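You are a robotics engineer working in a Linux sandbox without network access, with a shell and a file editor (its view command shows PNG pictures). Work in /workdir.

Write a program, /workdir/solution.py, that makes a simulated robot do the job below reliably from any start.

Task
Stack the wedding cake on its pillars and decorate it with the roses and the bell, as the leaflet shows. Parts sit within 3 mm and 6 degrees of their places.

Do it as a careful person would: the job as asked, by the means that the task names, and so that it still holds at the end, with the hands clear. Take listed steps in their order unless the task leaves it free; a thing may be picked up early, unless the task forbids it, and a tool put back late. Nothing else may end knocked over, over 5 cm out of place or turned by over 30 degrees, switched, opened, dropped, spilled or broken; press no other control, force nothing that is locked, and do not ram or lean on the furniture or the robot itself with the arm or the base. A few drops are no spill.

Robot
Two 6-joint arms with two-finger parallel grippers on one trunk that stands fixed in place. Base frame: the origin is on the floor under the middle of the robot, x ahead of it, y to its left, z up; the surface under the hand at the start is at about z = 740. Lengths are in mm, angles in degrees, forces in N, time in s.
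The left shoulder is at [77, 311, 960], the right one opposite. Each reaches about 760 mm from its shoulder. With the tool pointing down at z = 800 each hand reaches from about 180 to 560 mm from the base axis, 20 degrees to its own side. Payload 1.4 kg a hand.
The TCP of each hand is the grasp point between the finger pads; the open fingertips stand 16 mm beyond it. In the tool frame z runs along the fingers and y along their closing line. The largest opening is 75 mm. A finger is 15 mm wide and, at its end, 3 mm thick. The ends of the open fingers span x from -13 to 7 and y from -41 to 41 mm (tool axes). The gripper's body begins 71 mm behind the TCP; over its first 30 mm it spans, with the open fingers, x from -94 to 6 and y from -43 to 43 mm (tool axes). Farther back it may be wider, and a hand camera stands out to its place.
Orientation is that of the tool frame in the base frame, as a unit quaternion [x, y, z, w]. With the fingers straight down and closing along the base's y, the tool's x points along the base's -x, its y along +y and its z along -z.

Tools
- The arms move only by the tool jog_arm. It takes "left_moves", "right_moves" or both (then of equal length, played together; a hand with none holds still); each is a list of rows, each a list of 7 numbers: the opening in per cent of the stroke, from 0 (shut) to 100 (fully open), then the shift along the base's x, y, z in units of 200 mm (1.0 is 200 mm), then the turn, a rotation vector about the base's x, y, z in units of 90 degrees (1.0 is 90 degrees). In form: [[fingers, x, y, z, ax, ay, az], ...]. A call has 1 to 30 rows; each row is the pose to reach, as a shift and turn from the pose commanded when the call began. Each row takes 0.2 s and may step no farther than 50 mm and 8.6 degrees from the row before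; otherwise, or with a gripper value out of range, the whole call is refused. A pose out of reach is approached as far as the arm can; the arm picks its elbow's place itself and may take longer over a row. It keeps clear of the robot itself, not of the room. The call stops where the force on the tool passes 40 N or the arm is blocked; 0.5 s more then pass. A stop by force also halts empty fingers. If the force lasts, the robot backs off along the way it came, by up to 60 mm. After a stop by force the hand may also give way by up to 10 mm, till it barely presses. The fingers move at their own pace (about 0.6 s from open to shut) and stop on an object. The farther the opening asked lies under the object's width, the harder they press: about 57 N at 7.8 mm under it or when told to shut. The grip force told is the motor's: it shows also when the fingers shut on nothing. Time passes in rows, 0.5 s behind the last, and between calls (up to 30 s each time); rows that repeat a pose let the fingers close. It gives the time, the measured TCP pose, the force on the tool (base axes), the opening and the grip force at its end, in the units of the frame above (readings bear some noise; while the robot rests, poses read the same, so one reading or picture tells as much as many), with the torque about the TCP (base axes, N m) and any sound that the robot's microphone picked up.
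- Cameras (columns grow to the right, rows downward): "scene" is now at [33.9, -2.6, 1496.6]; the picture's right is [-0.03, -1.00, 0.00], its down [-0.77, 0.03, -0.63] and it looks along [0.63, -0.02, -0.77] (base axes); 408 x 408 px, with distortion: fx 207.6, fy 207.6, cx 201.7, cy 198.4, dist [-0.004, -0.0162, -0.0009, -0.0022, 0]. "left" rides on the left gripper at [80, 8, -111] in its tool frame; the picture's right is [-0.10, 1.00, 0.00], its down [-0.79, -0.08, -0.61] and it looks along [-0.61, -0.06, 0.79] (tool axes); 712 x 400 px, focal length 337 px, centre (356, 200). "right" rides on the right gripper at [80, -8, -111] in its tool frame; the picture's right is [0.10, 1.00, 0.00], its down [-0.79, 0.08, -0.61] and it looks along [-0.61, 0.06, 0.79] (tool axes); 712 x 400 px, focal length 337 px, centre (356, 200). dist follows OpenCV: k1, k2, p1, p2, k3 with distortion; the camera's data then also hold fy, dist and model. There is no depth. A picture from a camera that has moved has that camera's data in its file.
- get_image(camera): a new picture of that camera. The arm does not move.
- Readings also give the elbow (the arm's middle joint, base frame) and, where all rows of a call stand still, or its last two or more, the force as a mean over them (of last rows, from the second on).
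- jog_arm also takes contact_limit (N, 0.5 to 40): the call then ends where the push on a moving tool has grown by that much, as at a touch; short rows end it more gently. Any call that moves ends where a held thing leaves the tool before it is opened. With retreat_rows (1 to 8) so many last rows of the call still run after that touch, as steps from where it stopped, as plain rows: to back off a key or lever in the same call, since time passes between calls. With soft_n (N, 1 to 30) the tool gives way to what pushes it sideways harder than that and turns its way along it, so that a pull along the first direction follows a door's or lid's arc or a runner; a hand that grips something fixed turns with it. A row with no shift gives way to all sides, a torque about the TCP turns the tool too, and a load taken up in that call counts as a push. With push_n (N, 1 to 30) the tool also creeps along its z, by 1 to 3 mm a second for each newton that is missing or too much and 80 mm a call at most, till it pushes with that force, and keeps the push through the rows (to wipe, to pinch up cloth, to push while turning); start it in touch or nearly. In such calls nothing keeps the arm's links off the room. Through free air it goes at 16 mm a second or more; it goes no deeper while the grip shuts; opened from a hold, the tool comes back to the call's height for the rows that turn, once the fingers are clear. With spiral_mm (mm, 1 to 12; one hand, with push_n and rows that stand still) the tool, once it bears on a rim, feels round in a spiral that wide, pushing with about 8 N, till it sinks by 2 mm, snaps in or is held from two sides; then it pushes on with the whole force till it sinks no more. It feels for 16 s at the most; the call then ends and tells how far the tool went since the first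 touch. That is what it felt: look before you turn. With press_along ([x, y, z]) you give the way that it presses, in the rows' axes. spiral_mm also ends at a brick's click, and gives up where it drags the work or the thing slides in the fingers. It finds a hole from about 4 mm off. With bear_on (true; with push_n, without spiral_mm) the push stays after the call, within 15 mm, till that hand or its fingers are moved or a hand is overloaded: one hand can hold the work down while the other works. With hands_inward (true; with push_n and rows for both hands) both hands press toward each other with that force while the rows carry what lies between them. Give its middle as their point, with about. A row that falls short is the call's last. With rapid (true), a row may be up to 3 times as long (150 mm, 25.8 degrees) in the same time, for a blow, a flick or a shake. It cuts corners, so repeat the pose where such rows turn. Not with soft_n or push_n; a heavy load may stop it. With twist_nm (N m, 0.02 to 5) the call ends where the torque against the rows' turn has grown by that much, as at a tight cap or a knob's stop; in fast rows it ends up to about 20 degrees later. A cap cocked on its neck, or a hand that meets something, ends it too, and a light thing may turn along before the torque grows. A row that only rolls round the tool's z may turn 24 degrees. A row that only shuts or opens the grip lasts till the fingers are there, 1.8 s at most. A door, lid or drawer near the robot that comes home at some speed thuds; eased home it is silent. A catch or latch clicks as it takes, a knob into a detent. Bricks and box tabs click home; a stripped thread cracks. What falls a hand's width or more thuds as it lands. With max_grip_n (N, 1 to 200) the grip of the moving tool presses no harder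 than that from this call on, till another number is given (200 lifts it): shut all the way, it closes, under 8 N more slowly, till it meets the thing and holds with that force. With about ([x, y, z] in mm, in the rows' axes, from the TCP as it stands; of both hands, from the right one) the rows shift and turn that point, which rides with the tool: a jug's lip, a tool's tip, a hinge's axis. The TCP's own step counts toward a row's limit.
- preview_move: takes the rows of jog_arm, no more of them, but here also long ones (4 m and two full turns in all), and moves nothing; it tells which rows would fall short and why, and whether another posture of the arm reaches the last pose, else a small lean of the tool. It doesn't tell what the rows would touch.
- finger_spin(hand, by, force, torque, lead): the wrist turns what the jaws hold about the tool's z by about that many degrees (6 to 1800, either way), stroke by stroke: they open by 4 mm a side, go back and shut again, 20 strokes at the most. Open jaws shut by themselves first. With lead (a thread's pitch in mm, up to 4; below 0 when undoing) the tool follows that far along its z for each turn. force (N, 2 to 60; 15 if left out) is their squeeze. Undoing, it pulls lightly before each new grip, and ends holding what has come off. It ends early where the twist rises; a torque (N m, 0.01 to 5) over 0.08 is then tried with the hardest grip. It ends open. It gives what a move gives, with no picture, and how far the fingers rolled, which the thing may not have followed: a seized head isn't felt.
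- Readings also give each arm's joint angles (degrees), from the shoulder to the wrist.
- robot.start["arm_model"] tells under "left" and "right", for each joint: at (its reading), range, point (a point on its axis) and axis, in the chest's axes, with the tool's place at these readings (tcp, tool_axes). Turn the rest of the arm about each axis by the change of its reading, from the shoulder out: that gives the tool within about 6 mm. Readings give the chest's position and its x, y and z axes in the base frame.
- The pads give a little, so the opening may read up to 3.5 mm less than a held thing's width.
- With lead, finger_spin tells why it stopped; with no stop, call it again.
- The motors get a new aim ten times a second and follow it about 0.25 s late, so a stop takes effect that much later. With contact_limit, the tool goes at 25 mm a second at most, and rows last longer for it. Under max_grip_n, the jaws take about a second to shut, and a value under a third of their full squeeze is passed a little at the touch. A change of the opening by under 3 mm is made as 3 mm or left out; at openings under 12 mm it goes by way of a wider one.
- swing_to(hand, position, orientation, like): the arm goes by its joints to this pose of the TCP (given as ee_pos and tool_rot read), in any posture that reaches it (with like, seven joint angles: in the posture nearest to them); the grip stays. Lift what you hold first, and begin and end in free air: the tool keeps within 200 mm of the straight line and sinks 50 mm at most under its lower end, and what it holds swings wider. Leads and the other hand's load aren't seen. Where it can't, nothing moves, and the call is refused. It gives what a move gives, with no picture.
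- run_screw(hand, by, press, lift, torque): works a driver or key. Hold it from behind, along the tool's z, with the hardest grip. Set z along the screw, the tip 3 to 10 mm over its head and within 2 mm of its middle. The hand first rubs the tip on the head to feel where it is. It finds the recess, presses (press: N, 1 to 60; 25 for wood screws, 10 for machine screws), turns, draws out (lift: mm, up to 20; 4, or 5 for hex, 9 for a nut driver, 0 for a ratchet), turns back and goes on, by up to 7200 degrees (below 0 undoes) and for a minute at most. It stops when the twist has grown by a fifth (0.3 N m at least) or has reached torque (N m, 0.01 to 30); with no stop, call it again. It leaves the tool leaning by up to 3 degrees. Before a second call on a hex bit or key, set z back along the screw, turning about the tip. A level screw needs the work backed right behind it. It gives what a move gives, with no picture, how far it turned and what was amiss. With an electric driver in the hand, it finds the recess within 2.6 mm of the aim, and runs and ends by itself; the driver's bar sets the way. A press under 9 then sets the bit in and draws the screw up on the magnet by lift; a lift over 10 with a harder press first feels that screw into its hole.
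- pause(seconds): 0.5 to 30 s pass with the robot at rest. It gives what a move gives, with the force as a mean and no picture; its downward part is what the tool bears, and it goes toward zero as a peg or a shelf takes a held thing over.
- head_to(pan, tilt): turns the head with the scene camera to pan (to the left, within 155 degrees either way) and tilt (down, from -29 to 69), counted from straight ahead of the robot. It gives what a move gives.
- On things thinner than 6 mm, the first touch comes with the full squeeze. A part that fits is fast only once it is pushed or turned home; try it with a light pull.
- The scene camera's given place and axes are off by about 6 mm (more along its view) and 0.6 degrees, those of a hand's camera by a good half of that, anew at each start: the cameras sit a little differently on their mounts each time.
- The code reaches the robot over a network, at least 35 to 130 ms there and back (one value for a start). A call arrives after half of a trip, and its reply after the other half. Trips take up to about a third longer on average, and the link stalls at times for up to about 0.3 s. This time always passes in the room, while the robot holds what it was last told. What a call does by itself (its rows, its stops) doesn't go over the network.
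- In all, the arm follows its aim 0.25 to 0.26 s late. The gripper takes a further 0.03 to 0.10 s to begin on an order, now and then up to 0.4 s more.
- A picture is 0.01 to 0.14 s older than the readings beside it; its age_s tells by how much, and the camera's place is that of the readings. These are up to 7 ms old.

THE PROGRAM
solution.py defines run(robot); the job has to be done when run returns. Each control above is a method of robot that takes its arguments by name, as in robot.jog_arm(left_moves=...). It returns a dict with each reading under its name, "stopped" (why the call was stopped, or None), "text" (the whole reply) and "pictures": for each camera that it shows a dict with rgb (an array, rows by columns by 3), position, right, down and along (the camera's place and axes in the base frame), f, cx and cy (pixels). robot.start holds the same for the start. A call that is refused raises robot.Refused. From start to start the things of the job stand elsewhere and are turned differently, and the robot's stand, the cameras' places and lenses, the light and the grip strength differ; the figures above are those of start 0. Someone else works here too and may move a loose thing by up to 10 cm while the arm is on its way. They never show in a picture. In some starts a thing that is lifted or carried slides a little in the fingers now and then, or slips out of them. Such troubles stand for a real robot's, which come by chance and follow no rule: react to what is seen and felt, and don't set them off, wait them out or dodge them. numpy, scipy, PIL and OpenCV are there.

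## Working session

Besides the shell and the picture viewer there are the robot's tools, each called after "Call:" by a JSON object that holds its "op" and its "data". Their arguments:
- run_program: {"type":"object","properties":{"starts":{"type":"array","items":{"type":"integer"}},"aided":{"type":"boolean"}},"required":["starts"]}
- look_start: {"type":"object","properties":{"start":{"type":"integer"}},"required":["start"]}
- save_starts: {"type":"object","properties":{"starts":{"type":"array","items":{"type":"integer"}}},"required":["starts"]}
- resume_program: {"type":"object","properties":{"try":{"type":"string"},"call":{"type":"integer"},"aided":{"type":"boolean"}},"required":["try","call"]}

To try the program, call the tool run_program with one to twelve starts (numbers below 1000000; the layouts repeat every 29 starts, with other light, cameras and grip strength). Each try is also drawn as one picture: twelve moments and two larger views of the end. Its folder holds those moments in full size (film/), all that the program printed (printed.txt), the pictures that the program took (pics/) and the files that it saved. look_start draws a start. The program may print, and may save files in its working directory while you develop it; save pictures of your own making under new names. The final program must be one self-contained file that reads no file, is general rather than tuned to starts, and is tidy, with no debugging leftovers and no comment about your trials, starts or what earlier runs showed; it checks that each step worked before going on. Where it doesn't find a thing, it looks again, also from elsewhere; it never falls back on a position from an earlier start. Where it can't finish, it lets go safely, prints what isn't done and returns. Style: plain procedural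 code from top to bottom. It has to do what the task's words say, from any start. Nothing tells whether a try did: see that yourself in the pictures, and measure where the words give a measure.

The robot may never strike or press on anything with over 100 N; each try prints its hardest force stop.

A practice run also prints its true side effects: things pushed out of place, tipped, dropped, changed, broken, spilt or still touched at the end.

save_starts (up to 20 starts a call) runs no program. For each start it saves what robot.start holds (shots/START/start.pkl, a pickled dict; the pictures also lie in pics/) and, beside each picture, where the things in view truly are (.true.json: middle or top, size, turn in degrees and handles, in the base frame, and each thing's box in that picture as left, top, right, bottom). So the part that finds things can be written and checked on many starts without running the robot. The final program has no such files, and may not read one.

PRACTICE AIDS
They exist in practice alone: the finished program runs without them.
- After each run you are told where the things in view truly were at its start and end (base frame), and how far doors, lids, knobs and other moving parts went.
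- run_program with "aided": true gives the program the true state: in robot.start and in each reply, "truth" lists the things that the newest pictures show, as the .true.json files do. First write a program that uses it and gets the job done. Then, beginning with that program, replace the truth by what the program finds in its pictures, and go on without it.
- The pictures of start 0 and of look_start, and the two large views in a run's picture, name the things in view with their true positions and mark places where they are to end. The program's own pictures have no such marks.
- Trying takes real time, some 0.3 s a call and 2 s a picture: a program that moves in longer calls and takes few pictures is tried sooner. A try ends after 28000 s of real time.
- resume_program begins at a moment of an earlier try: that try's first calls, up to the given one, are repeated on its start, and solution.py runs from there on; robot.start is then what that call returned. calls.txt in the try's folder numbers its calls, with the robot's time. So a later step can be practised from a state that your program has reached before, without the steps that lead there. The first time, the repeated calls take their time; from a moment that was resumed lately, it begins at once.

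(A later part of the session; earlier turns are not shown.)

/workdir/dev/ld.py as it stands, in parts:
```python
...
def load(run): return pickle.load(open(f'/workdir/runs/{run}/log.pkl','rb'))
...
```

```bash
cd /workdir; cat dev/scene.py dev/peg.py dev/main.py dev/dbg.py
```

```text
# ---------------------------------------------------------------- the table from the head

TIER_SHAPES = {"bottom": (118, 100, 76.5), "middle": (72, 60, 66), "top": (42, 30, 56)}


def head_view(picture):
    """The head's picture, freed of distortion and balanced on the white of the cake."""
    lens = np.array([[picture["f"], 0, picture["cx"] - 0.5], [0, picture.get("fy", picture["f"]), picture["cy"] - 0.5], [0, 0, 1]])
    plain = np.array([[2 * picture["f"], 0, 400], [0, 2 * picture["f"], 400], [0, 0, 1]])
    rgb = cv2.remap(picture["rgb"], *cv2.initUndistortRectifyMap(lens, np.array(picture.get("dist", [0.0] * 5)), None, plain, (800, 800), cv2.CV_32FC1), cv2.INTER_CUBIC)
    view = {"rgb": rgb.astype(np.float32), "f": 2 * picture["f"], "middle": np.array([400.0, 400.0]), "at": np.array(picture["position"], float),
            "axes": tidy(np.c_[picture["right"], picture["down"], picture["along"]])}
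    view["ground"] = on_level(view, np.dstack(np.meshgrid(np.arange(800), np.arange(800))), TABLE + 30)
    x, y = view["ground"][..., 0], view["ground"][..., 1]
    middle = view["rgb"][(x > 280) & (x < 560) & (np.abs(y) < 300)]
    view["white"] = np.median(middle[middle.min(1) > np.percentile(middle.min(1), 88)], axis=0) / 230
    view["table"] = (x > 230) & (x < 780) & (np.abs(y) < 560)
    return view


def find_tiers(view, names):
    """Places (x, y) of the named tiers that stand on the table, the larger first."""
    pale = (view["rgb"] / view["white"]).min(2)
    ground = np.median(pale[view["table"]])
    white, found = np.clip((pale - ground) / (205 - ground), 0, 1), {}
    for name in names:
        plate, cake, height = TIER_SHAPES[name]
        part = {"profile": [(0, 1)] * 3 + [(8, plate), (12, plate), (12, cake), (height, cake)], "rings": ()}
        marks, best = edges(white, 8), (0, None)
        for x, y in np.mgrid[300:601:100, -400:401:100].reshape(2, -1).T:
            seat = np.array([x, y, TABLE])
            for reach in (35, 5):
                score, step = peak(slide(marks, outline(view, part, seat, UP)["body"], [], reach, 8))
                seat = on_level(view, project(view, seat + 25 * UP) + step, TABLE + 25) - 25 * UP
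            if score > best[0] and 220 < seat[0] < 640:
                best = (score, seat)
        if best[0] < 0.3:
            continue
        found[name] = best[1][:2]
        white *= 1 - cv2.dilate(stencil(outline(view, part, best[1], UP)["body"], [], np.zeros(2), (800, 800)), np.ones((5, 5)))
    return found


def find_rack(view, sign):
    """Points (x, y) of the wooden rack on one side of the table, or None."""
    wood = ((likeness(view, WOOD) > 0.5) & view["table"] & (sign * view["ground"][..., 1] > 0)).astype(np.uint8)
    wood = cv2.morphologyEx(cv2.morphologyEx(wood, cv2.MORPH_OPEN, np.ones((3, 3))), cv2.MORPH_CLOSE, np.ones((9, 9)))
    count, labels, boxes, _ = cv2.connectedComponentsWithStats(wood)
    if count < 2 or boxes[1:, 4].max() < 500:
        return None
    return view["ground"][labels == 1 + boxes[1:, 4].argmax()][:, :2]


# ---------------------------------------------------------------- keeping clear

def hand_points(arm, opening):
    """Balls (x, y, z, radius) in the tool's frame that stand for fingers, gripper and camera."""
    balls = [(x, side * (opening / 2 + thick), z, 0) for z in (15, 5, -5, -20, -35, -52) for side in (1, -1)
             for x in np.linspace(-4.6 - 0.7 * (15.6 - z), 5.6, 4) for thick in (0, 3 + 0.32 * (15.6 - z))]
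    balls += [(x, y, z, 0) for x in (-94, -70, -44, -20, 6) for y in (-43, -20, 0, 20, 43) for z in (-71, -101)]
    balls += [(x, y, -72, 0) for x in (-55, -25, 6) for y in (-63, 63)]
    balls += [(-44, 0, z, 35) for z in (-110, -140, -170)] + [(88, 8 * arm["sign"], -120, 24), (45, 0, -130, 10)]
    return np.array(balls, float)


def gap(balls, posts):
    """The least distance from balls (x, y, z, radius) to upright posts (x, y, radius, top)."""
    posts = np.array(posts, float)[:, None]
    beside = np.hypot(balls[:, 0] - posts[..., 0], balls[:, 1] - posts[..., 1]) - posts[..., 2]
    above = balls[:, 2] - posts[..., 3]
    return (np.hypot(np.maximum(beside, 0), np.maximum(above, 0)) + np.minimum(np.maximum(beside, above), 0) - balls[:, 3]).min()


def room(arm, place, rot, opening, posts):
    """How far hand and forearm keep from the posts and the robot's shoulders at a pose, or None if it is out of reach."""
    s = arm["sign"]
    goal = next(filter(None, (to_reading(dict(arm, q=np.radians(q)), place, rot) for q in ([0, 45, 100, 20, 90, 0], [-30 * s, 45, 120, 20, 60, -90 * s]))), None)
    if goal is None:
        return None
    _, _, axes, points = chain(arm, goal[2])
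    hand = hand_points(arm, opening)
    balls = np.vstack([np.c_[place + hand[:, :3] @ rot.T, hand[:, 3]], np.r_[points[4] + 15 * axes[4], 42],
                       np.c_[np.linspace(points[3], points[2], 6), [40] * 6]])
    shoulders = np.hypot(np.maximum(balls[:, 0] - 165, 0), np.maximum(np.abs(balls[:, 2] - 827) - 29, 0)) - balls[:, 3]
    return min(gap(balls, posts), shoulders.min())


def bearing(arm, place):
    return np.degrees(np.arctan2(*(place[:2] - arm["points"][0][:2])[::-1]))


def best_attitude(arm, target, height, pad, pitch, opening, posts, reaches):
    """Of the ways to hold the pads at a height over a target, the one with most room. Returns that room and the tool's axes.

    The target has to stay in the camera's sight, and the hand has to reach each (back, up) of reaches from there.
    """
    best = (-np.inf, None)
    for offset in sorted(range(-120, 121, 12), key=abs):
        heading = bearing(arm, target) + offset
        rot = attitude(heading, pitch)
        place = target + height * UP - pad * rot[:, 2]
        free = room(arm, place, rot, opening, posts)
        if free is None or any(room(arm, place + spin(heading) @ [-back, 0, up], rot, opening, posts) is None for back, up in reaches):
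            continue
        sight = np.c_[np.linspace(target, place + rot @ arm["lens"], 20)[3:], np.zeros(17)]
        free = min(free, gap(sight, posts), 8) - abs(offset) / 60
        if free > best[0]:
            best = (free, rot)
        if best[0] >= 8 - abs(offset) / 60:
            break
    return best


def hole_of(tier, k):
    return tier["top"] + spin(tier["yaw"]) @ tier["holes"][k]


def posts_of(world):
    """Everything that stands on the table, as upright posts (x, y, radius, top)."""
    posts = []
    for name, tier in world["tiers"].items():
        plate, cake, height = TIER_SHAPES[name]
        x, y, top = tier["top"]
        posts += [(x, y, cake, top), (x, y, plate, top - height + (7 if name == "bottom" else 16))]
        posts += [(*hole_of(tier, k)[:2], PARTS[part]["width"] / 2 + 1, top + PARTS[part]["profile"][-1][0]) for k, part in tier["filled"].items()]
    for part, seat in world["stock"]["left"] + world["stock"]["right"]:
        posts += [(*seat[:2], 35, seat[2]), (*seat[:2], PARTS[part]["width"] / 2 + 1, seat[2] + PARTS[part]["profile"][-1][0])]
    return posts


# ---------------------------------------------------------------- planting pillars, roses and the bell

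def find_holes(view, tier, reach, swing=8):
    """Fit a tier's place and yaw to the empty holes that a picture shows. Returns those holes' numbers."""
    empty = np.array([k for k in range(len(tier["holes"])) if k not in tier["filled"]], int)
    spots = dark_spots(view)
    seen, which = match(on_level(view, spots, tier["top"][2]), tier["holes"][empty], tier["top"], tier["yaw"], reach, swing)

    def misfit(x):
        holes = tier["holes"][empty[which]] @ spin(tier["yaw"] + x[3]).T + tier["top"] + x[:3]
        return np.r_[(project(view, holes) - spots[seen]).ravel() / 0.4, x / [reach, reach, 1.5, swing / 8]]

    if len(seen) >= (1 if reach < 25 else 3):
        x = least_squares(misfit, np.zeros(4)).x
        tier["top"], tier["yaw"] = tier["top"] + x[:3], tier["yaw"] + x[3]
        return list(empty[which])
    return []


def park(arm):
    travel(arm, [290, arm["sign"] * 380, 1010], attitude(0, 10))


def take_stock(arm, world, names):
    """Look over the rack on the arm's side and list the parts that stand in it."""
    park(arm)
    rack = find_rack(head_view(arm["robot"].get_image(camera="scene")["pictures"]["scene"]), arm["sign"])
    if rack is None:
        raise Failed("the rack on the %s is not to be seen" % arm["side"])
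    level = PARTS[names[0]]["rack"]
    (x, y), sides, angle = cv2.minAreaRect(rack.astype(np.float32))
    middle = np.array([x, y, level])
    heading = bearing(arm, middle)
    for pitch in range(20, 56, 5):
        rot = attitude(heading, pitch)
        place = middle - rot @ (arm["lens"] + arm["mount_axes"] @ [0, -85, 270])
        place[2] = max(place[2], level + 95)
        if (room(arm, place, rot, 75, posts_of(world)) or 0) > 15:
            break
    arm["opening"] = 75
    travel(arm, place, rot)
    view, found = look(arm), []
    along = spin(angle if sides[0] > sides[1] else angle + 90)
    for name in names:
        for offset in np.mgrid[-105:106:30, -45:46:30, :1].reshape(3, -1).T:
            found.append((*find_standing(view, PARTS[name], middle + along @ offset, 16), name))
    stock = []
    for score, seat, name in sorted(found, key=lambda item: -item[0]):
        centre = project(view, seat + UP * PARTS[name]["profile"][-1][0] / 2)
        if score > 0.35 and all(norm(seat - other) > 30 and norm(centre - at) > 22 for _, other, at, _ in stock):
            stock.append((name, seat, centre, score))
    steps = np.abs([(a[1] - b[1]) @ along for a in stock for b in stock if a is not b]).reshape(-1, 3)
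    lengths = np.hypot(steps[:, 0], steps[:, 1])[steps[:, 1] < 25]
    pitch = PARTS[names[0]]["pitch"]
    scale = (lengths @ (pitch * np.round(lengths / pitch)) + 5000) / (lengths @ lengths + 5000)
    world["stock"][arm["side"]] = [(name, view["at"] + (seat - view["at"]) * scale) for name, seat, _, _ in stock]
    print("stock", [(n[:5], round(c, 2)) for n, s, _, c in stock], scale, world["stock"][arm["side"]][:1])


def plan_planting(arm, world, name, seat, tier, k):
    """The height at which to grip a part, and the tool's axes for taking and for planting it."""
    part, posts, best = PARTS[name], posts_of(world), (-np.inf,)
    stem, top = -part["profile"][0][0], part["profile"][-1][0]
    others = [post for post in posts if norm(post[:2] - seat[:2]) > 1]
    for pitch in range(6, 58, 3):
        rot = attitude(0, pitch)
        camera = {"at": rot @ (arm["lens"] - part["pad"] * UP), "axes": rot @ arm["mount_axes"], "f": 337, "middle": np.array([356, 200])}
        hold = next((hold for hold in range(part["hold"], 18, -2) if project(camera, -(hold + stem) * UP)[1] > 26), min(part["hold"], 19))
        taking = best_attitude(arm, seat, hold, part["pad"], pitch, part["width"] + 22, others, [(-6, stem + 16), (40, stem + top + 14)])
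        if taking[0] < 0:
            continue
        planting = best_attitude(arm, hole_of(tier, k), hold, part["pad"], pitch, part["width"] + 10, posts, [(-8, stem + 20), (15, stem + hover_height(tier))])
        free = min(taking[0], planting[0])
        if free > best[0] + 0.5:
            best = (free, hold, taking[1], planting[1])
        if free > 3:
            break
    if best[0] < 0:
        raise Failed("there is no way to bring the %s to its place" % name)
    print("plan", name, k, "room %.1f hold %d pitch %d" % (best[0], best[1], np.degrees(np.arccos(-best[2][2, 2])).round()), [round(np.degrees(np.arctan2(-r[0, 1], r[1, 1]))) for r in best[2:]])
    return best[1:]


def hover_height(tier):
    return 14 + max([PARTS[name]["profile"][-1][0] for name in tier["filled"].values()] + [20])


def holding(arm, part):
    return abs(arm["width"] - part["width"]) < 6


def take(arm, part, seat, hold, rot):
    """Draw a part out of its rack. Returns its seat and axis in the tool's frame, or None."""
    stem, top = -part["profile"][0][0], part["profile"][-1][0]
    back = -np.cross(rot[:, 1], UP)

    def pose(offset):
        return seat + hold * UP - part["pad"] * rot[:, 2] + offset, rot

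    above = (top - hold + 30) * UP
    arm["opening"] = part["width"] + 22
    travel(arm, *pose(above + 25 * UP + 45 * back))
    for offset, reach in ((above + 35 * back, 18), (above - 12 * UP + 8 * back, 8)):
        glide(arm, pose(offset), step=20)
        score, seat = find_standing(look(arm), part, seat, reach)
        print("  stand %.2f" % score, seat)
        if score < 0.22:
            glide(arm, pose(above + 25 * UP + 45 * back), step=20)
            return None
    glide(arm, pose(above - 16 * UP), pose(0), step=5, learn=0)
    set_fingers(arm, 0, rows=7, max_grip_n=part["force"])
    place, axes = true_pose(arm)
    grip = (axes.T @ (seat - place) * [1, 0, 1], axes.T @ UP)
    if not holding(arm, part):
        set_fingers(arm, part["width"] + 22)
        glide(arm, pose(above), pose(above + 25 * UP + 45 * back), step=20)
        return None
    glide(arm, (place + (stem + 12) * UP, axes), (place + (stem + top + 12) * UP + 42 * back, axes), learn=0)
    print("  took", arm["width"], grip[0])
    return grip


def plant(arm, part, grip, tier, k, rot):
    """Bring the held part's tip into a hole, lower it and let go. Returns whether it went in."""
    stem, top = -part["profile"][0][0], part["profile"][-1][0]

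    def pose(offset):
        axes = turn(np.cross(rot @ grip[1], UP)) @ rot
        return hole_of(tier, k) + offset - axes @ (grip[0] - stem * grip[1]), axes

    def tip():
        place, axes = true_pose(arm)
        return place + axes @ (grip[0] - stem * grip[1]) - hole_of(tier, k)

    sight = grip[0] - stem * grip[1] - arm["lens"]
    ray = rot @ sight / norm(sight)
    ahead, aside = np.cross(rot[:, 1], UP), rot[:, 1]
    high, low = hover_height(tier), 0.05 * norm(sight) / norm(ray[:2])
    travel(arm, *pose(ray / ray[2] * high + 20 * arm["sign"] * rot[:, 1]))
    for attempt, (short, beside) in enumerate([(1, 0), (1, 0), (1, 0), (2.2, 0), (1, 0.8), (1, -0.8), (0, 0), (2.2, 0.8), (2.2, -0.8)]):
        view = look(arm)
        score, grip = find_held(view, part, grip, 3 if part["rings"] and attempt < 2 else 0.3)
        seen = find_holes(view, tier, 8 if attempt else 20)
        print("  held %.2f" % score, grip[0], grip[1] * 57.3, view["tipfit"], "holes", len(seen), k in seen, hole_of(tier, k))
        if not holding(arm, part) or score < 0.12 or not seen:
            return False
        aim = beside * aside - short * ahead
        if attempt == 0:
            glide(arm, pose(aim + high * UP), step=15)
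        else:
            for height in np.linspace(low, 4, 4)[1:]:
                left = glide(arm, pose(aim + height * UP), step=0.7)
            glide(arm, pose(aim - 5.5 * UP), step=0.7, learn=0)
            if tip()[2] < -2.5:
                glide(arm, pose(tip() * [1, 1, 0] - 14 * UP), step=2, learn=0)
            touch = tip()
            print("  start", left, "touch", touch @ np.c_[ahead, aside, UP])
            if touch[2] < -8:
                break
            grip = (grip[0] - sight / norm(sight) * np.clip(touch[2] + 1.5, -3, 3) / ray[2], grip[1])
            glide(arm, pose(aim + (low + 8) * UP), learn=0)
        glide(arm, pose(aim + low * UP), step=4)
    else:
        return False
    rest = glide(arm, pose(touch * [1, 1, 0] - (stem - 1) * UP), step=4, learn=0)
    print("  rest", rest)
    glide(arm, true_pose(arm), learn=0)
    set_fingers(arm, part["width"] + 10, rows=4)
    place, axes = true_pose(arm)
    lift = max(high, top + 14) + 16 - (place[2] - tier["top"][2])
    glide(arm, (place + lift * UP, axes), (place + (lift + 10) * UP + 20 * ray / ray[2] * [1, 1, 0], axes), step=15)
    return True


def decorate(arm, world, name, tier, k):
    """Take a part from its rack and plant it in a tier's hole."""
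    part = PARTS[name]
    for _ in range(3):
        stock = world["stock"][arm["side"]]
        if name not in [item[0] for item in stock]:
            take_stock(arm, world, [other for other in PARTS if PARTS[other]["rack"] == part["rack"]])
            continue
        seat = min((seat for other, seat in stock if other == name), key=lambda seat: norm(seat - arm["points"][0]) * (1 if k > 1 else -1))
        hold, taking, planting = plan_planting(arm, world, name, seat, tier, k)
        grip = take(arm, part, seat, hold, taking)
        world["stock"][arm["side"]] = [item for item in stock if item[1] is not seat and grip]
        if grip:
            if not plant(arm, part, grip, tier, k, planting):
                raise Failed("the %s did not go in" % name)
            view = look(arm)
            find_holes(view, tier, 8)
            score, seat = find_standing(view, part, hole_of(tier, k), 8)
            print("  check %.2f" % score, seat - hole_of(tier, k))
            tier["filled"][k] = name
            return
    raise Failed("no %s could be taken" % name)


# ---------------------------------------------------------------- the job

ROSE_ORDER = ["yellow rose", "pink rose", "red rose", "red rose", "pink rose", "yellow rose"]


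def new_tier(name, place, yaw, holes):
    return {"top": np.array([place[0], place[1], TABLE + TIER_SHAPES[name][2]]), "yaw": yaw, "holes": holes, "filled": {}}


def prepare(robot):
    left, right = new_arm(robot, "left"), new_arm(robot, "right")
    robot.head_to(pan=0, tilt=55)
    park(right)
    park(left)
    for _ in range(4):
        places = find_tiers(head_view(robot.get_image(camera="scene")["pictures"]["scene"]), TIER_SHAPES)
        fitted = calibrate([right, left], places["bottom"], 0) if len(places) == 3 else None
        if fitted:
            break
    else:
        raise Failed("the cake was not found")
    off = fitted[0][:2] - places["bottom"]
    tiers = {"bottom": new_tier("bottom", *fitted, BOTTOM_HOLES), "middle": new_tier("middle", places["middle"] + off, 0, MIDDLE_HOLES),
             "top": new_tier("top", places["top"] + off, 0, np.zeros((1, 3)))}
    return left, right, {"tiers": tiers, "stock": {"left": [], "right": []}}


def far_first(arm, tier, holes):
    return sorted(holes, key=lambda k: -norm(hole_of(tier, k) - arm["points"][0]))


# ======== dev logging
import sys, pickle, base64, copy
np.set_printoptions(suppress=True, linewidth=200, precision=2)
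LOG = []
CALLS = [0]
MARKS = {}
NOTE = ['']
class Counted:
    def __init__(s, robot): s.r = robot; s.start = robot.start
    def __getattr__(s, n):
        if n == 'Refused': return s.r.Refused
        def f(**k):
            out = getattr(s.r, n)(**k)
            CALLS[0] += 1
            return out
        return f
_look, _play = look, play_together
def look(arm, tag=None):
    v = _look(arm)
    LOG.append(dict(kind='view', call=CALLS[0], side=arm['side'], tag=tag or sys._getframe(1).f_code.co_name, width=arm['width'], lens=arm['lens'].copy(), view=dict(v, rgb=v['rgb'].astype(np.uint8)), note=NOTE[0]))
    return v
def play_together(arms, paths, **o):
    r = _play(arms, paths, **o)
    for arm, poses in zip(arms, paths):
        LOG.append(dict(kind='play', call=CALLS[0], side=arm['side'], aim=poses[-1], read=arm['read'], q=arm['q'], force=arm['force'], width=arm['width'], stop=r, true=true_pose(arm)))
    if r: print('STOP', r)
    return r
def mark(name, L, R, **state):
    play(L, [L['aim']])
    MARKS[name] = copy.deepcopy(dict(call=CALLS[0], L=dict(L, robot=None), R=dict(R, robot=None), state=state))
    print('MARK', name, CALLS[0])
def restore(robot):
    m = pickle.loads(base64.b64decode(STATE))
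    m['L']['robot'] = m['R']['robot'] = robot
    CALLS[0] = m['call']
    for a in (m['L'], m['R']): a['sag'] = a['sag'] if len(a['sag']) == 3 else np.zeros(3); a.setdefault('white', np.float32([1.03,1,0.95] if a['sign']>0 else [1.06,1,0.97]))
    return m['L'], m['R'], m['state']
def save(**k):
    pickle.dump(dict(log=LOG, marks=MARKS, **k), open('log.pkl', 'wb'))
def show(arm, t=''):
    p, r = true_pose(arm)
    print(t, arm['side'], 'true', p.round(1), 'lag', (arm['read'][0] - arm['aim'][0]).round(1), np.degrees(turn_of(arm['read'][1] @ arm['aim'][1].T)).round(1), 'F', arm['force'], 'w', arm['width'], 'q', np.degrees(arm['q']).round())
def truth(robot, camera='scene'):
    return robot.get_image(camera=camera).get('truth')
def thing(robot, name, camera='scene'):
    r = [t for t in truth(robot, camera) if t['name'] == name]
    return r[0] if r else None
def dev_start(robot):
    L, R = new_arm(robot, 'left'), new_arm(robot, 'right')
    travel(R, [300, -400, 980], attitude(0, 10))
    for _ in range(3):
        t = thing(robot, 'bottom tier')
        r = calibrate([R, L], np.array(t['centre'][:2]), t['yaw'] + 90)
        if r: return L, R, r[0], r[1]
def tr(arm, p, a, tag=None):
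    try:
        travel(arm, p, a); show(arm)
        if tag: return look(arm, tag)
    except Failed as e: print(e)
def run(robot):
    try: experiment(Counted(robot))
    finally: save()
```

```bash
cd /workdir; tail -30 solution.py; cat dev/vis.py dev/views.py dev/zoom.py dev/geo.py dev/ld.py; cat tmp/cr.py; ls runs | tail -20; ls runs/031_start0; cat runs/031_start0/printed.txt | head -150
```

```text
def show(arm, t=''):
    p, r = true_pose(arm)
    print(t, arm['side'], 'true', p.round(1), 'lag', (arm['read'][0] - arm['aim'][0]).round(1), np.degrees(turn_of(arm['read'][1] @ arm['aim'][1].T)).round(1), 'F', arm['force'], 'w', arm['width'], 'q', np.degrees(arm['q']).round())
def truth(robot, camera='scene'):
    return robot.get_image(camera=camera).get('truth')
def thing(robot, name, camera='scene'):
    r = [t for t in truth(robot, camera) if t['name'] == name]
    return r[0] if r else None
def dev_start(robot):
    L, R = new_arm(robot, 'left'), new_arm(robot, 'right')
    travel(R, [300, -400, 980], attitude(0, 10))
    for _ in range(3):
        t = thing(robot, 'bottom tier')
        r = calibrate([R, L], np.array(t['centre'][:2]), t['yaw'] + 90)
        if r: return L, R, r[0], r[1]
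def tr(arm, p, a, tag=None):
    try:
        travel(arm, p, a); show(arm)
        if tag: return look(arm, tag)
    except Failed as e: print(e)
def run(robot):
    try: experiment(Counted(robot))
    finally: save()
def experiment(robot):
    L,R,W=prepare(robot); mark('ready',L,R,W=W); B=W['tiers']['bottom']
    for k in far_first(L,B,range(4)): decorate(L,W,'tall pillar',B,k)
    park(L); mark('pillars',L,R,W=W)
    for k in range(6): decorate(R,W,ROSE_ORDER[k],B,4+k)
    park(R); mark('roses',L,R,W=W)
    print('\n'*3+'.'*2500)
import sys,time; sys.path.insert(0,'/workdir/dev')
from geo import *
exec(open('/workdir/dev/parts.py').read())
def views(run):
    out=[]
    for l in load(run)['log']:
        if l['kind']=='view':
            v=dict(l['view'],rgb=l['view']['rgb'].astype(np.float32),tag=l['tag'],side=l['side'],width=l['width']); v.setdefault('white',np.ones(3,np.float32)); out.append(v)
    return out
def overlay(v,part,seat,axis,whole,z=3,m=10,img=None,text=''):
    c=outline(v,part,seat,axis); F=c['body']+(c['stem'] if whole else [])
    src=v['rgb'] if img is None else np.repeat(np.clip(img*200,0,255)[...,None],3,2).astype(np.float32)
    corner,size=frame(F,m); piece=crop(src,corner,size)
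    big=cv2.resize(piece,None,fx=z,fy=z,interpolation=cv2.INTER_CUBIC).clip(0,255).astype(np.uint8)[...,::-1].copy()
    up=lambda P:[(k-corner+.5)*z-.5 for k in P]
    s=stencil(up(F),up(c['rings']),np.zeros(2),size*z)>.5
    e=s^cv2.erode(s.astype(np.uint8),np.ones((3,3))).astype(bool)
    big[e]=(255,0,0)
    big=big[::-1,::-1].copy(); cv2.putText(big,text,(2,12),0,0.45,(0,0,255),1)
    return big
def tile(ims,width=1600,out='/workdir/tmp/m.png'):
    rows=[[]]
    for i in ims:
        if sum(k.shape[1] for k in rows[-1])+i.shape[1]>width and rows[-1]: rows.append([])
        rows[-1].append(i)
    R=[]
    for r in rows:
        h=max(i.shape[0] for i in r); x=np.hstack([cv2.copyMakeBorder(i,0,h-i.shape[0],0,0,0) for i in r])
        R.append(x)
    W=max(x.shape[1] for x in R)
    cv2.imwrite(out,np.vstack([cv2.copyMakeBorder(x,0,0,0,W-x.shape[1],0) for x in R]))
def pnp(v,cake,yaw):
    spots=dark_spots(v); m=match(on_level(v,spots,816.5),BOTTOM_HOLES,cake,yaw,15,10)
    seen,which=np.array(m[0]).T; H=BOTTOM_HOLES[which]@spin(yaw).T+cake
    def mk(x): return dict(v,at=v['at']+x[:3],axes=turn(np.radians(x[3:]))@v['axes'])
    f=least_squares(lambda x:np.r_[(project(mk(x),H)-spots[seen]).ravel()/.3,x/[3,3,2,.4,.4,.6]],np.zeros(6))
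    print('pnp',len(seen),f.x,np.abs(f.fun[:-6]).max()*.3)
    return mk(f.x)
def marked(v,pts,c,size,z=6):
    corner=np.round(c).astype(int)-np.array(size)//2
    big=cv2.resize(crop(v['rgb'],corner,np.array(size)),None,fx=z,fy=z,interpolation=cv2.INTER_CUBIC).clip(0,255).astype(np.uint8)[...,::-1].copy()
    for p in pts: cv2.circle(big,tuple(np.round(((p-corner+.5)*z-.5)*16).astype(int).tolist()),16,(255,0,0),-1,shift=4)
    return big[::-1,::-1].copy()
import sys; sys.path.insert(0,'/workdir/dev')
from ld import *
import cv2
# views.py run cols scale tagregex [first last] 
import re
run,cols,scale,rx=sys.argv[1],int(sys.argv[2]),float(sys.argv[3]),sys.argv[4]
V=[(i,l) for i,l in enumerate([l for l in load(run)['log'] if l['kind']=='view']) if re.search(rx,'%s %s'%(l['side'],l['tag']))]
if len(sys.argv)>5: V=[v for v in V if int(sys.argv[5])<=v[0]<=int(sys.argv[6])]
ims=[]
for i,l in V:
    im=l['view']['rgb'][::-1,::-1,::-1].copy()
    im=cv2.resize(im,None,fx=scale,fy=scale,interpolation=cv2.INTER_CUBIC if scale>1 else cv2.INTER_AREA)
    cv2.putText(im,'%d %s %s'%(i,l['side'],l['tag']),(4,14),0,0.5,(255,0,0),1); ims.append(im)
while len(ims)%cols: ims.append(np.zeros_like(ims[0]))
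cv2.imwrite('/workdir/tmp/m.png',np.vstack([np.hstack(ims[i:i+cols]) for i in range(0,len(ims),cols)]))
import sys; sys.path.insert(0,'/workdir/dev')
from ld import *
import cv2,re
# zoom.py run tagregex x0 y0 x1 y1 scale cols [first last]  (flipped picture coordinates)
run,rx=sys.argv[1:3]; x0,y0,x1,y1=map(int,sys.argv[3:7]); z=float(sys.argv[7]); cols=int(sys.argv[8])
V=[(i,l) for i,l in enumerate([l for l in load(run)['log'] if l['kind']=='view']) if re.search(rx,'%s %s'%(l['side'],l['tag']))]
if len(sys.argv)>9: V=[v for v in V if int(sys.argv[9])<=v[0]<=int(sys.argv[10])]
ims=[]
for i,l in V:
    im=cv2.resize(l['view']['rgb'][::-1,::-1,::-1][y0:y1,x0:x1].copy(),None,fx=z,fy=z,interpolation=cv2.INTER_CUBIC)
    cv2.putText(im,'%d %s'%(i,l['tag']),(4,14),0,0.5,(255,0,0),1); ims.append(im)
while len(ims)%cols: ims.append(np.zeros_like(ims[0]))
cv2.imwrite('/workdir/tmp/m.png',np.vstack([np.hstack(ims[i:i+cols]) for i in range(0,len(ims),cols)]))
import sys,json; sys.path.insert(0,'/workdir/dev')
from ld import *
exec(open('/workdir/dev/core.py').read())
def things(n):
    T=json.load(open(f'/workdir/shots/{n}/pics/000_scene.true.json'))
    return T if isinstance(T,list) else T.get('things',T)
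def named(n): return {t['name']:t for t in things(n)}
def body_pts(s):
    P=[(x,y,z,0) for x in (-94,-70,-44,-20,6) for y in (-43,-20,0,20,43) for z in (-71,-101)]
    P+=[(x,y,z,0) for x in (-55,-25,6) for y in (-63,63) for z in (-53,-72)]
    P+=[(-44,0,z,35) for z in (-110,-140,-170)]+[(88,8*s,-120,27),(45,0,-130,10)]
    return np.array(P,float)
def arm_pts(arm,q):
    p,r,ax,pts=chain(arm,q); B=body_pts(arm['sign'])
    P=[np.c_[p+B[:,:3]@r.T,B[:,3]]]
    P.append([np.r_[pts[4]+15*ax[4],42]]+[np.r_[pts[3]+(pts[2]-pts[3])*t,40] for t in np.linspace(0,1,6)])
    return np.vstack(P)
def cyl(P,c,r,top): return np.hypot(np.maximum(np.hypot(P[:,0]-c[0],P[:,1]-c[1])-r,0),np.maximum(P[:,2]-top,0))-P[:,3]
def box(P,c,yaw,hx,hy,lo,top):
    l=(P[:,:3]-[c[0],c[1],0])@spin(yaw)
    return np.linalg.norm(np.c_[np.maximum(abs(l[:,0])-hx,0),np.maximum(abs(l[:,1])-hy,0),np.maximum(np.maximum(l[:,2]-top,lo-l[:,2]),0)],axis=1)-P[:,3]
def clear(P,T):
    b=T['bottom tier']['centre']; k=T['pillar rack']
    d={'t':(P[:,2]-P[:,3]-740).min(),'b':min(cyl(P,b,100,817).min(),cyl(P,b,95,840).min(),cyl(P,b,56,866).min(),cyl(P,b,118,747).min()),
       'r':min(box(P,k['centre'],k['yaw']+90,50,105,700,790).min(),box(P,k['centre'],k['yaw']+90,37,90,700,820).min()),'s':box(P,[0,0],0,165,430,798,856).min()}
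    return d
def reach(arm,p,r):
    s=arm['sign']
    for q in ([-30*s,45,120,20,60,0],[20*s,50,90,30,90,90],[20*s,50,90,30,90,-90]):
        arm['q']=np.radians(q); g=to_reading(arm,p,r)
        if g: return g
def scene(n):
    T=named(n)
    if 'pillar rack' not in T:
        ps=[t for t in things(n) if 'pillar' in t['name']]; T['pillar rack']=dict(centre=np.mean([t['centre'] for t in ps],0),yaw=ps[0]['yaw'])
    return T
def ok(arm,p,r,T,m=3):
    g=reach(arm,p,r)
    if not g: return '.'
    d=clear(arm_pts(arm,g[2]),T); d['t']+=4; k=min(d,key=d.get)
    return k if d[k]<m else '#'
L,R=new_arm(Fake(0),'left'),new_arm(Fake(0),'right')
import sys,pickle
import numpy as np
np.set_printoptions(suppress=True,linewidth=200,precision=2)
def load(run): return pickle.load(open(f'/workdir/runs/{run}/log.pkl','rb'))
class Fake:
    def __init__(s,n=0): s.start=pickle.load(open(f'/workdir/shots/{n}/start.pkl','rb'))
def cradle(c,z,h,p,inward=np.zeros(3)):
    r=attitude(h,p)
    return np.r_[c[:2],z]-61.5*spin(h)[:,0]-r@[-7,0,11.]+inward,r
def both(arms,goals,step):
    paths=[]
    G=[to_reading(a,*g)[:2] for a,g in zip(arms,goals)]
    n=max(len(line(a['aim'],g,step)) for a,g in zip(arms,G))
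    for a,(p1,r1) in zip(arms,G):
        p0,r0=a['aim']; sw=turn_of(r1@r0.T)
        paths.append([(p0+(p1-p0)*min(k,n)/n,turn(sw*min(k,n)/n)@r0) for k in range(1,n+2)])
    play_together(arms,paths)
    for a in arms: show(a)
015_start0
016_start0
017_start0
018_start0
019_start0
020_start0
021_start0
022_start0
023_start0
024_start0
025_start0
026_start0
027_start0
028_start0
029_start0
030_start0
031_start0
031_start1
031_start2
031_start3
calls.txt
film
film.png
log.pkl
pics
printed.txt
solution.py
cal [(0, 9), (0, 8), (0, 9), (0, 10), (0, 9), (1, 10), (1, 9), (1, 9), (1, 10), (1, 9)] 14.426817389174754 [408.36 -26.85  -1.01] 
 [ 0.11 -0.64  0.22 -0.65  0.82  1.82 -0.    0.07 -0.    0.34  0.6   0.4   0.11  0.13 -0.07  0.01] [  85.51   -9.78 -113.15] 
 [-0.64  0.19 -0.25  0.68 -0.28  1.11  0.    0.05 -0.01  0.37  0.52  0.4   0.1  -0.23  0.08 -0.1 ] [  74.47    9.83 -104.11]
MARK ready 29
stock [('short', 0.76), ('short', 0.75), ('short', 0.73), ('tall ', 0.62), ('short', 0.62), ('tall ', 0.61), ('tall ', 0.59), ('tall ', 0.52)] 1.0214907293929503 [('short pillar', array([552.08, 201.77, 785.32]))]
plan tall pillar 1 room 7.8 hold 41 pitch 27 [-26, -43]
  stand 0.58 [610.99 156.55 785.32]
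  stand 0.56 [610.44 157.12 785.32]
  took 17.4 [14.7  -0.   33.57]
  held 0.35 [12.82 -0.9  35.22] [-25.93   0.9  -51.09] (0.95, array([-1.06, -2.31])) holes 2 True [440.89 -58.68 816.06]
  held 0.36 [12.49 -0.92 36.19] [-25.8    0.77 -51.16] (0.95, array([-1.44, -0.44])) holes 2 True [441.41 -57.97 815.79]
  start [ 0.13 -0.3   0.57] touch [  0.8   -2.07 -12.82]
  rest [0.26 0.27 0.91]
  check 0.34 [ 0.83 -0.29  0.  ]
plan tall pillar 0 room 8.0 hold 41 pitch 24 [-9, -38]
  stand 0.66 [604.04 208.96 785.32]
  stand 0.64 [603.26 208.4  785.32]
  took 16.5 [14.13 -0.   32.8 ]
  held 0.34 [13.29 -0.87 33.96] [-24.27   0.99 -51.9 ] (0.97, array([-1.06, -2.19])) holes 4 True [442.29   6.57 815.93]
  held 0.33 [13.02 -0.86 34.82] [-24.3    0.95 -51.88] (0.94, array([-0.81, -0.56])) holes 4 True [441.69   6.41 815.19]
  start [-0.65  0.45 -0.95] touch [  0.77  -0.52 -14.53]
  rest [0.69 0.23 0.44]
  check 0.17 [0.66 0.27 0.  ]
plan tall pillar 2 room 8.0 hold 41 pitch 18 [1, -49]
  stand 0.61 [589.3  312.92 785.32]
  stand 0.60 [589.39 312.97 785.32]
  took 17.4 [10.66  0.   36.56]
  held 0.31 [10.7  -1.03 36.99] [-17.66   1.5  -54.49] (0.93, array([-0.69, -0.44])) holes 4 True [376.03 -59.5  816.52]
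  held 0.32 [10.3  -1.07 38.04] [-18.36   1.58 -54.26] (0.89, array([-0.69, -1.44])) holes 2 True [376.41 -58.64 816.51]
  start [-0.13  0.5  -1.31] touch [  0.03  -0.96 -15.02]
  rest [0.54 0.92 0.99]
  check 0.18 [0.82 0.54 0.  ]
plan tall pillar 3 room 8.0 hold 41 pitch 21 [-4, -43]
  stand 0.65 [596.77 261.21 785.32]
  stand 0.67 [595.94 260.36 785.32]
  took 16.8 [12.97 -0.   35.6 ]
  held 0.35 [11.54 -0.51 35.21] [-21.14   0.72 -53.25] (0.96, array([-0.56, -1.69])) holes 6 True [377.29   6.24 816.92]
  held 0.35 [11.34 -0.6  35.84] [-21.33   0.88 -53.17] (0.9, array([-1.19, -0.56])) holes 3 True [377.62   7.24 816.7 ]
  start [-0.51 -0.27 -0.74] touch [  0.87  -0.97 -13.23]
  rest [ 1.01  1.05 -0.06]
  check 0.15 [-0.    0.11  0.  ]
MARK pillars 127
stock [('red r', 0.88), ('red r', 0.85), ('yello', 0.79), ('yello', 0.78), ('pink ', 0.76), ('pink ', 0.75), ('bell', 0.65)] 1.0092465783623357 [('red rose', array([ 561.04, -364.65,  767.97]))]
plan yellow rose 4 room 4.1 hold 17 pitch 9 [-59, 34]
  stand 0.77 [ 518.39 -290.19  767.97]
  stand 0.67 [ 517.99 -290.07  767.97]
  took 25.5 [ 0.57  0.   17.44]
  held 0.66 [ 0.91  0.12 17.55] [ -9.31  -0.05 -56.54] (0.63, array([-0.56,  8.31])) holes 3 True [395.94  52.95 817.09]
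  held 0.53 [ 0.84  0.04 17.53] [ -9.25   0.57 -56.54] (0.99, array([-0.44,  0.31])) holes 2 True [396.6   51.85 816.52]
  start [ 0.15 -0.26 -1.32] touch [ -1.71   0.73 -17.1 ]
  rest [-0.19 -0.45 -0.51]
  check 0.74 [-0.73  1.01  0.  ]
plan pink rose 5 room 2.7 hold 17 pitch 6 [30, -60]
  stand 0.79 [ 503.19 -348.5   767.97]
  stand 0.81 [ 502.86 -348.74  767.97]
  took 25.2 [-0.53  0.   16.3 ]
  held 0.67 [ 0.39 -0.08 16.67] [ -6.71   0.39 -56.9 ] (0.99, array([-0.44, -0.19])) holes 1 True [355.77  34.37 816.52]
  held 0.52 [ 0.43 -0.08 16.66] [ -6.86   0.23 -56.89] (0.97, array([0.31, 0.81])) holes 3 True [355.85  34.47 816.8 ]
  start [-0.51  0.14 -0.28] touch [ -0.72  -0.35 -14.73]
  rest [0.17 0.48 0.52]
  check 0.73 [ 0.25 -1.29  0.  ]
plan red rose 6 room 4.3 hold 17 pitch 6 [8, 36]
  stand 0.87 [ 533.93 -232.31  767.97]
  stand 0.84 [ 533.2  -232.08  767.97]
  took 25.5 [ 0.47  0.   15.57]
  held 0.62 [ 1.18 -0.24 15.75] [ -6.7    0.21 -56.91] (0.99, array([-0.19, -0.69])) holes 4 True [332.32  -2.93 817.18]
  held 0.57 [ 1.1  -0.2  15.62] [ -7.21   0.32 -56.84] (0.97, array([0.19, 0.31])) holes 4 True [332.52  -3.19 816.38]
  start [ 0.1  -0.09 -0.02] touch [ -2.05   0.78 -13.91]
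  rest [ 0.28  0.02 -4.93]
  check 0.92 [0.85 0.96 0.  ]
plan red rose 7 room 3.7 hold 17 pitch 6 [41, 7]
  stand 0.91 [ 560.35 -364.4   767.97]
  stand 0.89 [ 560.15 -364.98  767.97]
  took 25.8 [ 0.23 -0.   16.23]
  held 0.51 [ 0.85 -0.83 16.24] [ -7.74   1.21 -56.76] (1.0, array([-0.44, -1.56])) holes 1 True [331.99 -46.71 816.46]
  held 0.52 [ 0.74 -0.88 16.02] [ -8.6    1.4  -56.63] (0.98, array([-0.06, -0.44])) holes 3 True [330.98 -47.11 816.76]
  start [-0.16  0.2   0.72] touch [ -0.95  -0.1  -14.13]
  rest [ 0.48  0.53 -0.58]
  check 0.94 [ 0.8  -0.23  0.  ]
plan pink rose 8 room 4.0 hold 17 pitch 15 [29, 36]
  stand 0.80 [ 591.4  -248.63  767.97]
  stand 0.83 [ 591.12 -249.44  767.97]
  took 25.5 [ 2.11 -0.   15.93]
  held 0.74 [ 3.2  -0.11 16.34] [-15.27   0.   -55.23] (0.99, array([0.31, 0.06])) holes 1 True [354.19 -85.33 816.82]
  held 0.64 [ 3.23 -0.03 16.34] [-15.37   0.06 -55.2 ] (0.99, array([0.31, 0.44])) holes 2 True [353.84 -85.42 816.66]
  start [0.25 1.32 0.83] touch [ -0.54  -0.36 -13.69]
  rest [ 1.54 -0.12 -0.34]
  check 0.74 [0.65 1.1  0.  ]
plan yellow rose 9 room 4.5 hold 17 pitch 6 [-73, 30]
  stand 0.76 [ 575.86 -305.18  767.97]
  stand 0.70 [ 575.76 -304.44  767.97]
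  took 25.8 [ 0.28 -0.   17.06]
  held 0.64 [-0.87 -0.04 16.52] [ -5.29   0.57 -57.05] (0.96, array([-0.69,  0.44])) holes 1 True [ 393.05 -105.33  816.66]
  held 0.59 [-0.81  0.05 16.47] [ -5.84   1.13 -56.99] (0.99, array([-0.31, -0.56])) holes 1 True [ 392.8  -106.07  816.65]
  start [-0.8   0.02 -0.03] touch [ -1.28  -0.   -14.28]
  rest [ 0.29 -0.49  0.85]
  check 0.76 [-0.46  0.64  0.  ]
MARK roses 271



.................................................................................................................................................................................................................................................................................................................................................................................................................................................................................................................................................................................................................................................................................................................................................................................................................................................................................................................................................................................................................................................................................................................................................................................................................................................................................................................................................................................................................................................................................................................................................................................................................................................................................................................................................................................................................................................................................................................................................................................................................................................................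...................................................................................................................................................................................................................................................................................................................................................................................................................................................................................................................................
```

View /workdir/start0/pics/000_scene.png

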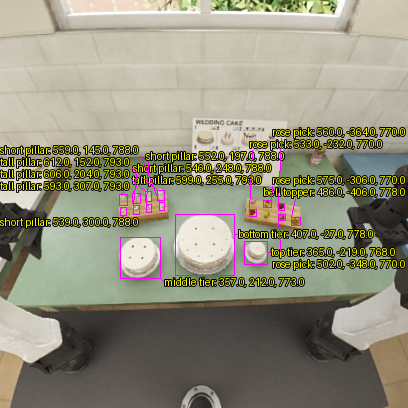

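```bash
cd /workdir; ls runs/016_start0 runs/016_start0/pics; cat runs/016_start0/printed.txt | head -40; tail -25 runs/016_start0/solution.py; python3 dev/views.py 016_start0 2 1 . ; python3 -c "
import json
for t in json.load(open('shots/0/pics/000_scene.true.json')): print(t)"
```

```text
runs/016_start0:
calls.txt
film
film.png
log.pkl
pics
printed.txt
solution.py

runs/016_start0/pics:
053_scene.json
053_scene.png
055_scene.json
055_scene.png
056_left.json
056_left.png
057_right.json
057_right.png
059_scene.json
059_scene.png
060_left.json
060_left.png
061_right.json
061_right.png
064_scene.json
064_scene.png
065_left.json
065_left.png
066_right.json
066_right.png
068_scene.json
068_scene.png
 left true [356.3 289.4 753.6] lag [-0.7  2.3 -1.8] [ 0.4  0.4 -0.1] F [ 1.   2.6 -1.3] w 75.0 q [ -12.   33.  123.   35.   50. -108.]
 right true [317.8 148.6 756.4] lag [ 0.  -1.5  0.9] [0.  0.3 0.1] F [-2.3 -5.3  1.6] w 75.0 q [ 60.  46. 102. -10.  91.   0.]
   tier ([358.0, 211.0, 773.0], -93.0, 0)
 None t 58.5 [356.12 284.64 753.91] [2.7 7.7 0.4] [320.1  151.42 756.  ] [ -7.4 -16.6   8.7] [ 2.79 -0.34  0.83] [-3.42  1.81 -0.58]
   tier ([361.0, 211.0, 773.0], -93.0, 0)
 None t 61.8 [361.56 277.78 784.52] [ 3.6 10.1 -4.2] [325.49 148.76 768.35] [ -3.6 -10.6   2. ] [ 7.48 -3.13  1.5 ] [-8.85  3.47 -3.08]
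   tier ([367.0, 205.0, 791.0], -93.0, 9)
   tier ([367.0, 205.0, 791.0], -92.0, 9)
 None t 86.0 [366.67 278.47 858.99] [ 3.2 13.8 -8.5] [326.92 147.27 835.77] [ -4.5 -15.5   1.6] [13.1  -5.99  2.54] [-14.75   6.07  -3.11]
   tier ([372.0, 208.0, 859.0], -92.0, 13)
    return np.r_[c[:2],z]-61.5*spin(h)[:,0]-r@[-7,0,11.]+inward,r
def both(arms,goals,step):
    paths=[]
    G=[to_reading(a,*g)[:2] for a,g in zip(arms,goals)]
    n=max(len(line(a['aim'],g,step)) for a,g in zip(arms,G))
    for a,(p1,r1) in zip(arms,G):
        p0,r0=a['aim']; sw=turn_of(r1@r0.T)
        paths.append([(p0+(p1-p0)*min(k,n)/n,turn(sw*min(k,n)/n)@r0) for k in range(1,n+2)])
    play_together(arms,paths)
    for a in arms: show(a)
def experiment(robot):
    L,R,S=restore(robot); c=np.array([357,213.,0])
    def T(): 
        t=thing(robot,'middle tier'); print('   tier',t and (t['centre'],t['yaw'],t['tilt']))
    hl,hr,p=-90,58,42
    u=spin((hl+180+hr)/2)[:,0]
    def G(c,z,k,d=0): return [cradle(c,z,hl+d,p,-k*spin(d)@u),cradle(c,z,hr+d,p,k*spin(d)@u)]
    both([L,R],G(c,752,0),3); T()
    def go(rows,**k):
        r=robot.jog_arm(left_moves=rows,right_moves=rows,**k); take_reading(L,r); take_reading(R,r)
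        print(r['text'].split('time_s')[0], r['stopped'],'t',r['time_s'],true_pose(L)[0],L['force'],true_pose(R)[0],R['force'],np.degrees(turn_of(L['read'][1]@L['aim'][1].T)),np.degrees(turn_of(R['read'][1]@R['aim'][1].T))); T()
    go([[100,0,0,0,0,0,0]]*8,hands_inward=True,push_n=10); look(L,'in'); look(R,'in')
    go([[100,0,0,k*4/200,0,0,0] for k in range(1,11)],hands_inward=True,push_n=10); look(L,'up'); look(R,'up')
    robot.pause(seconds=20); T(); look(L,'wait'); look(R,'wait')
    go([[100,0,0,k*8/200,0,0,0] for k in range(1,11)],hands_inward=True,push_n=10)
time_s
things
```

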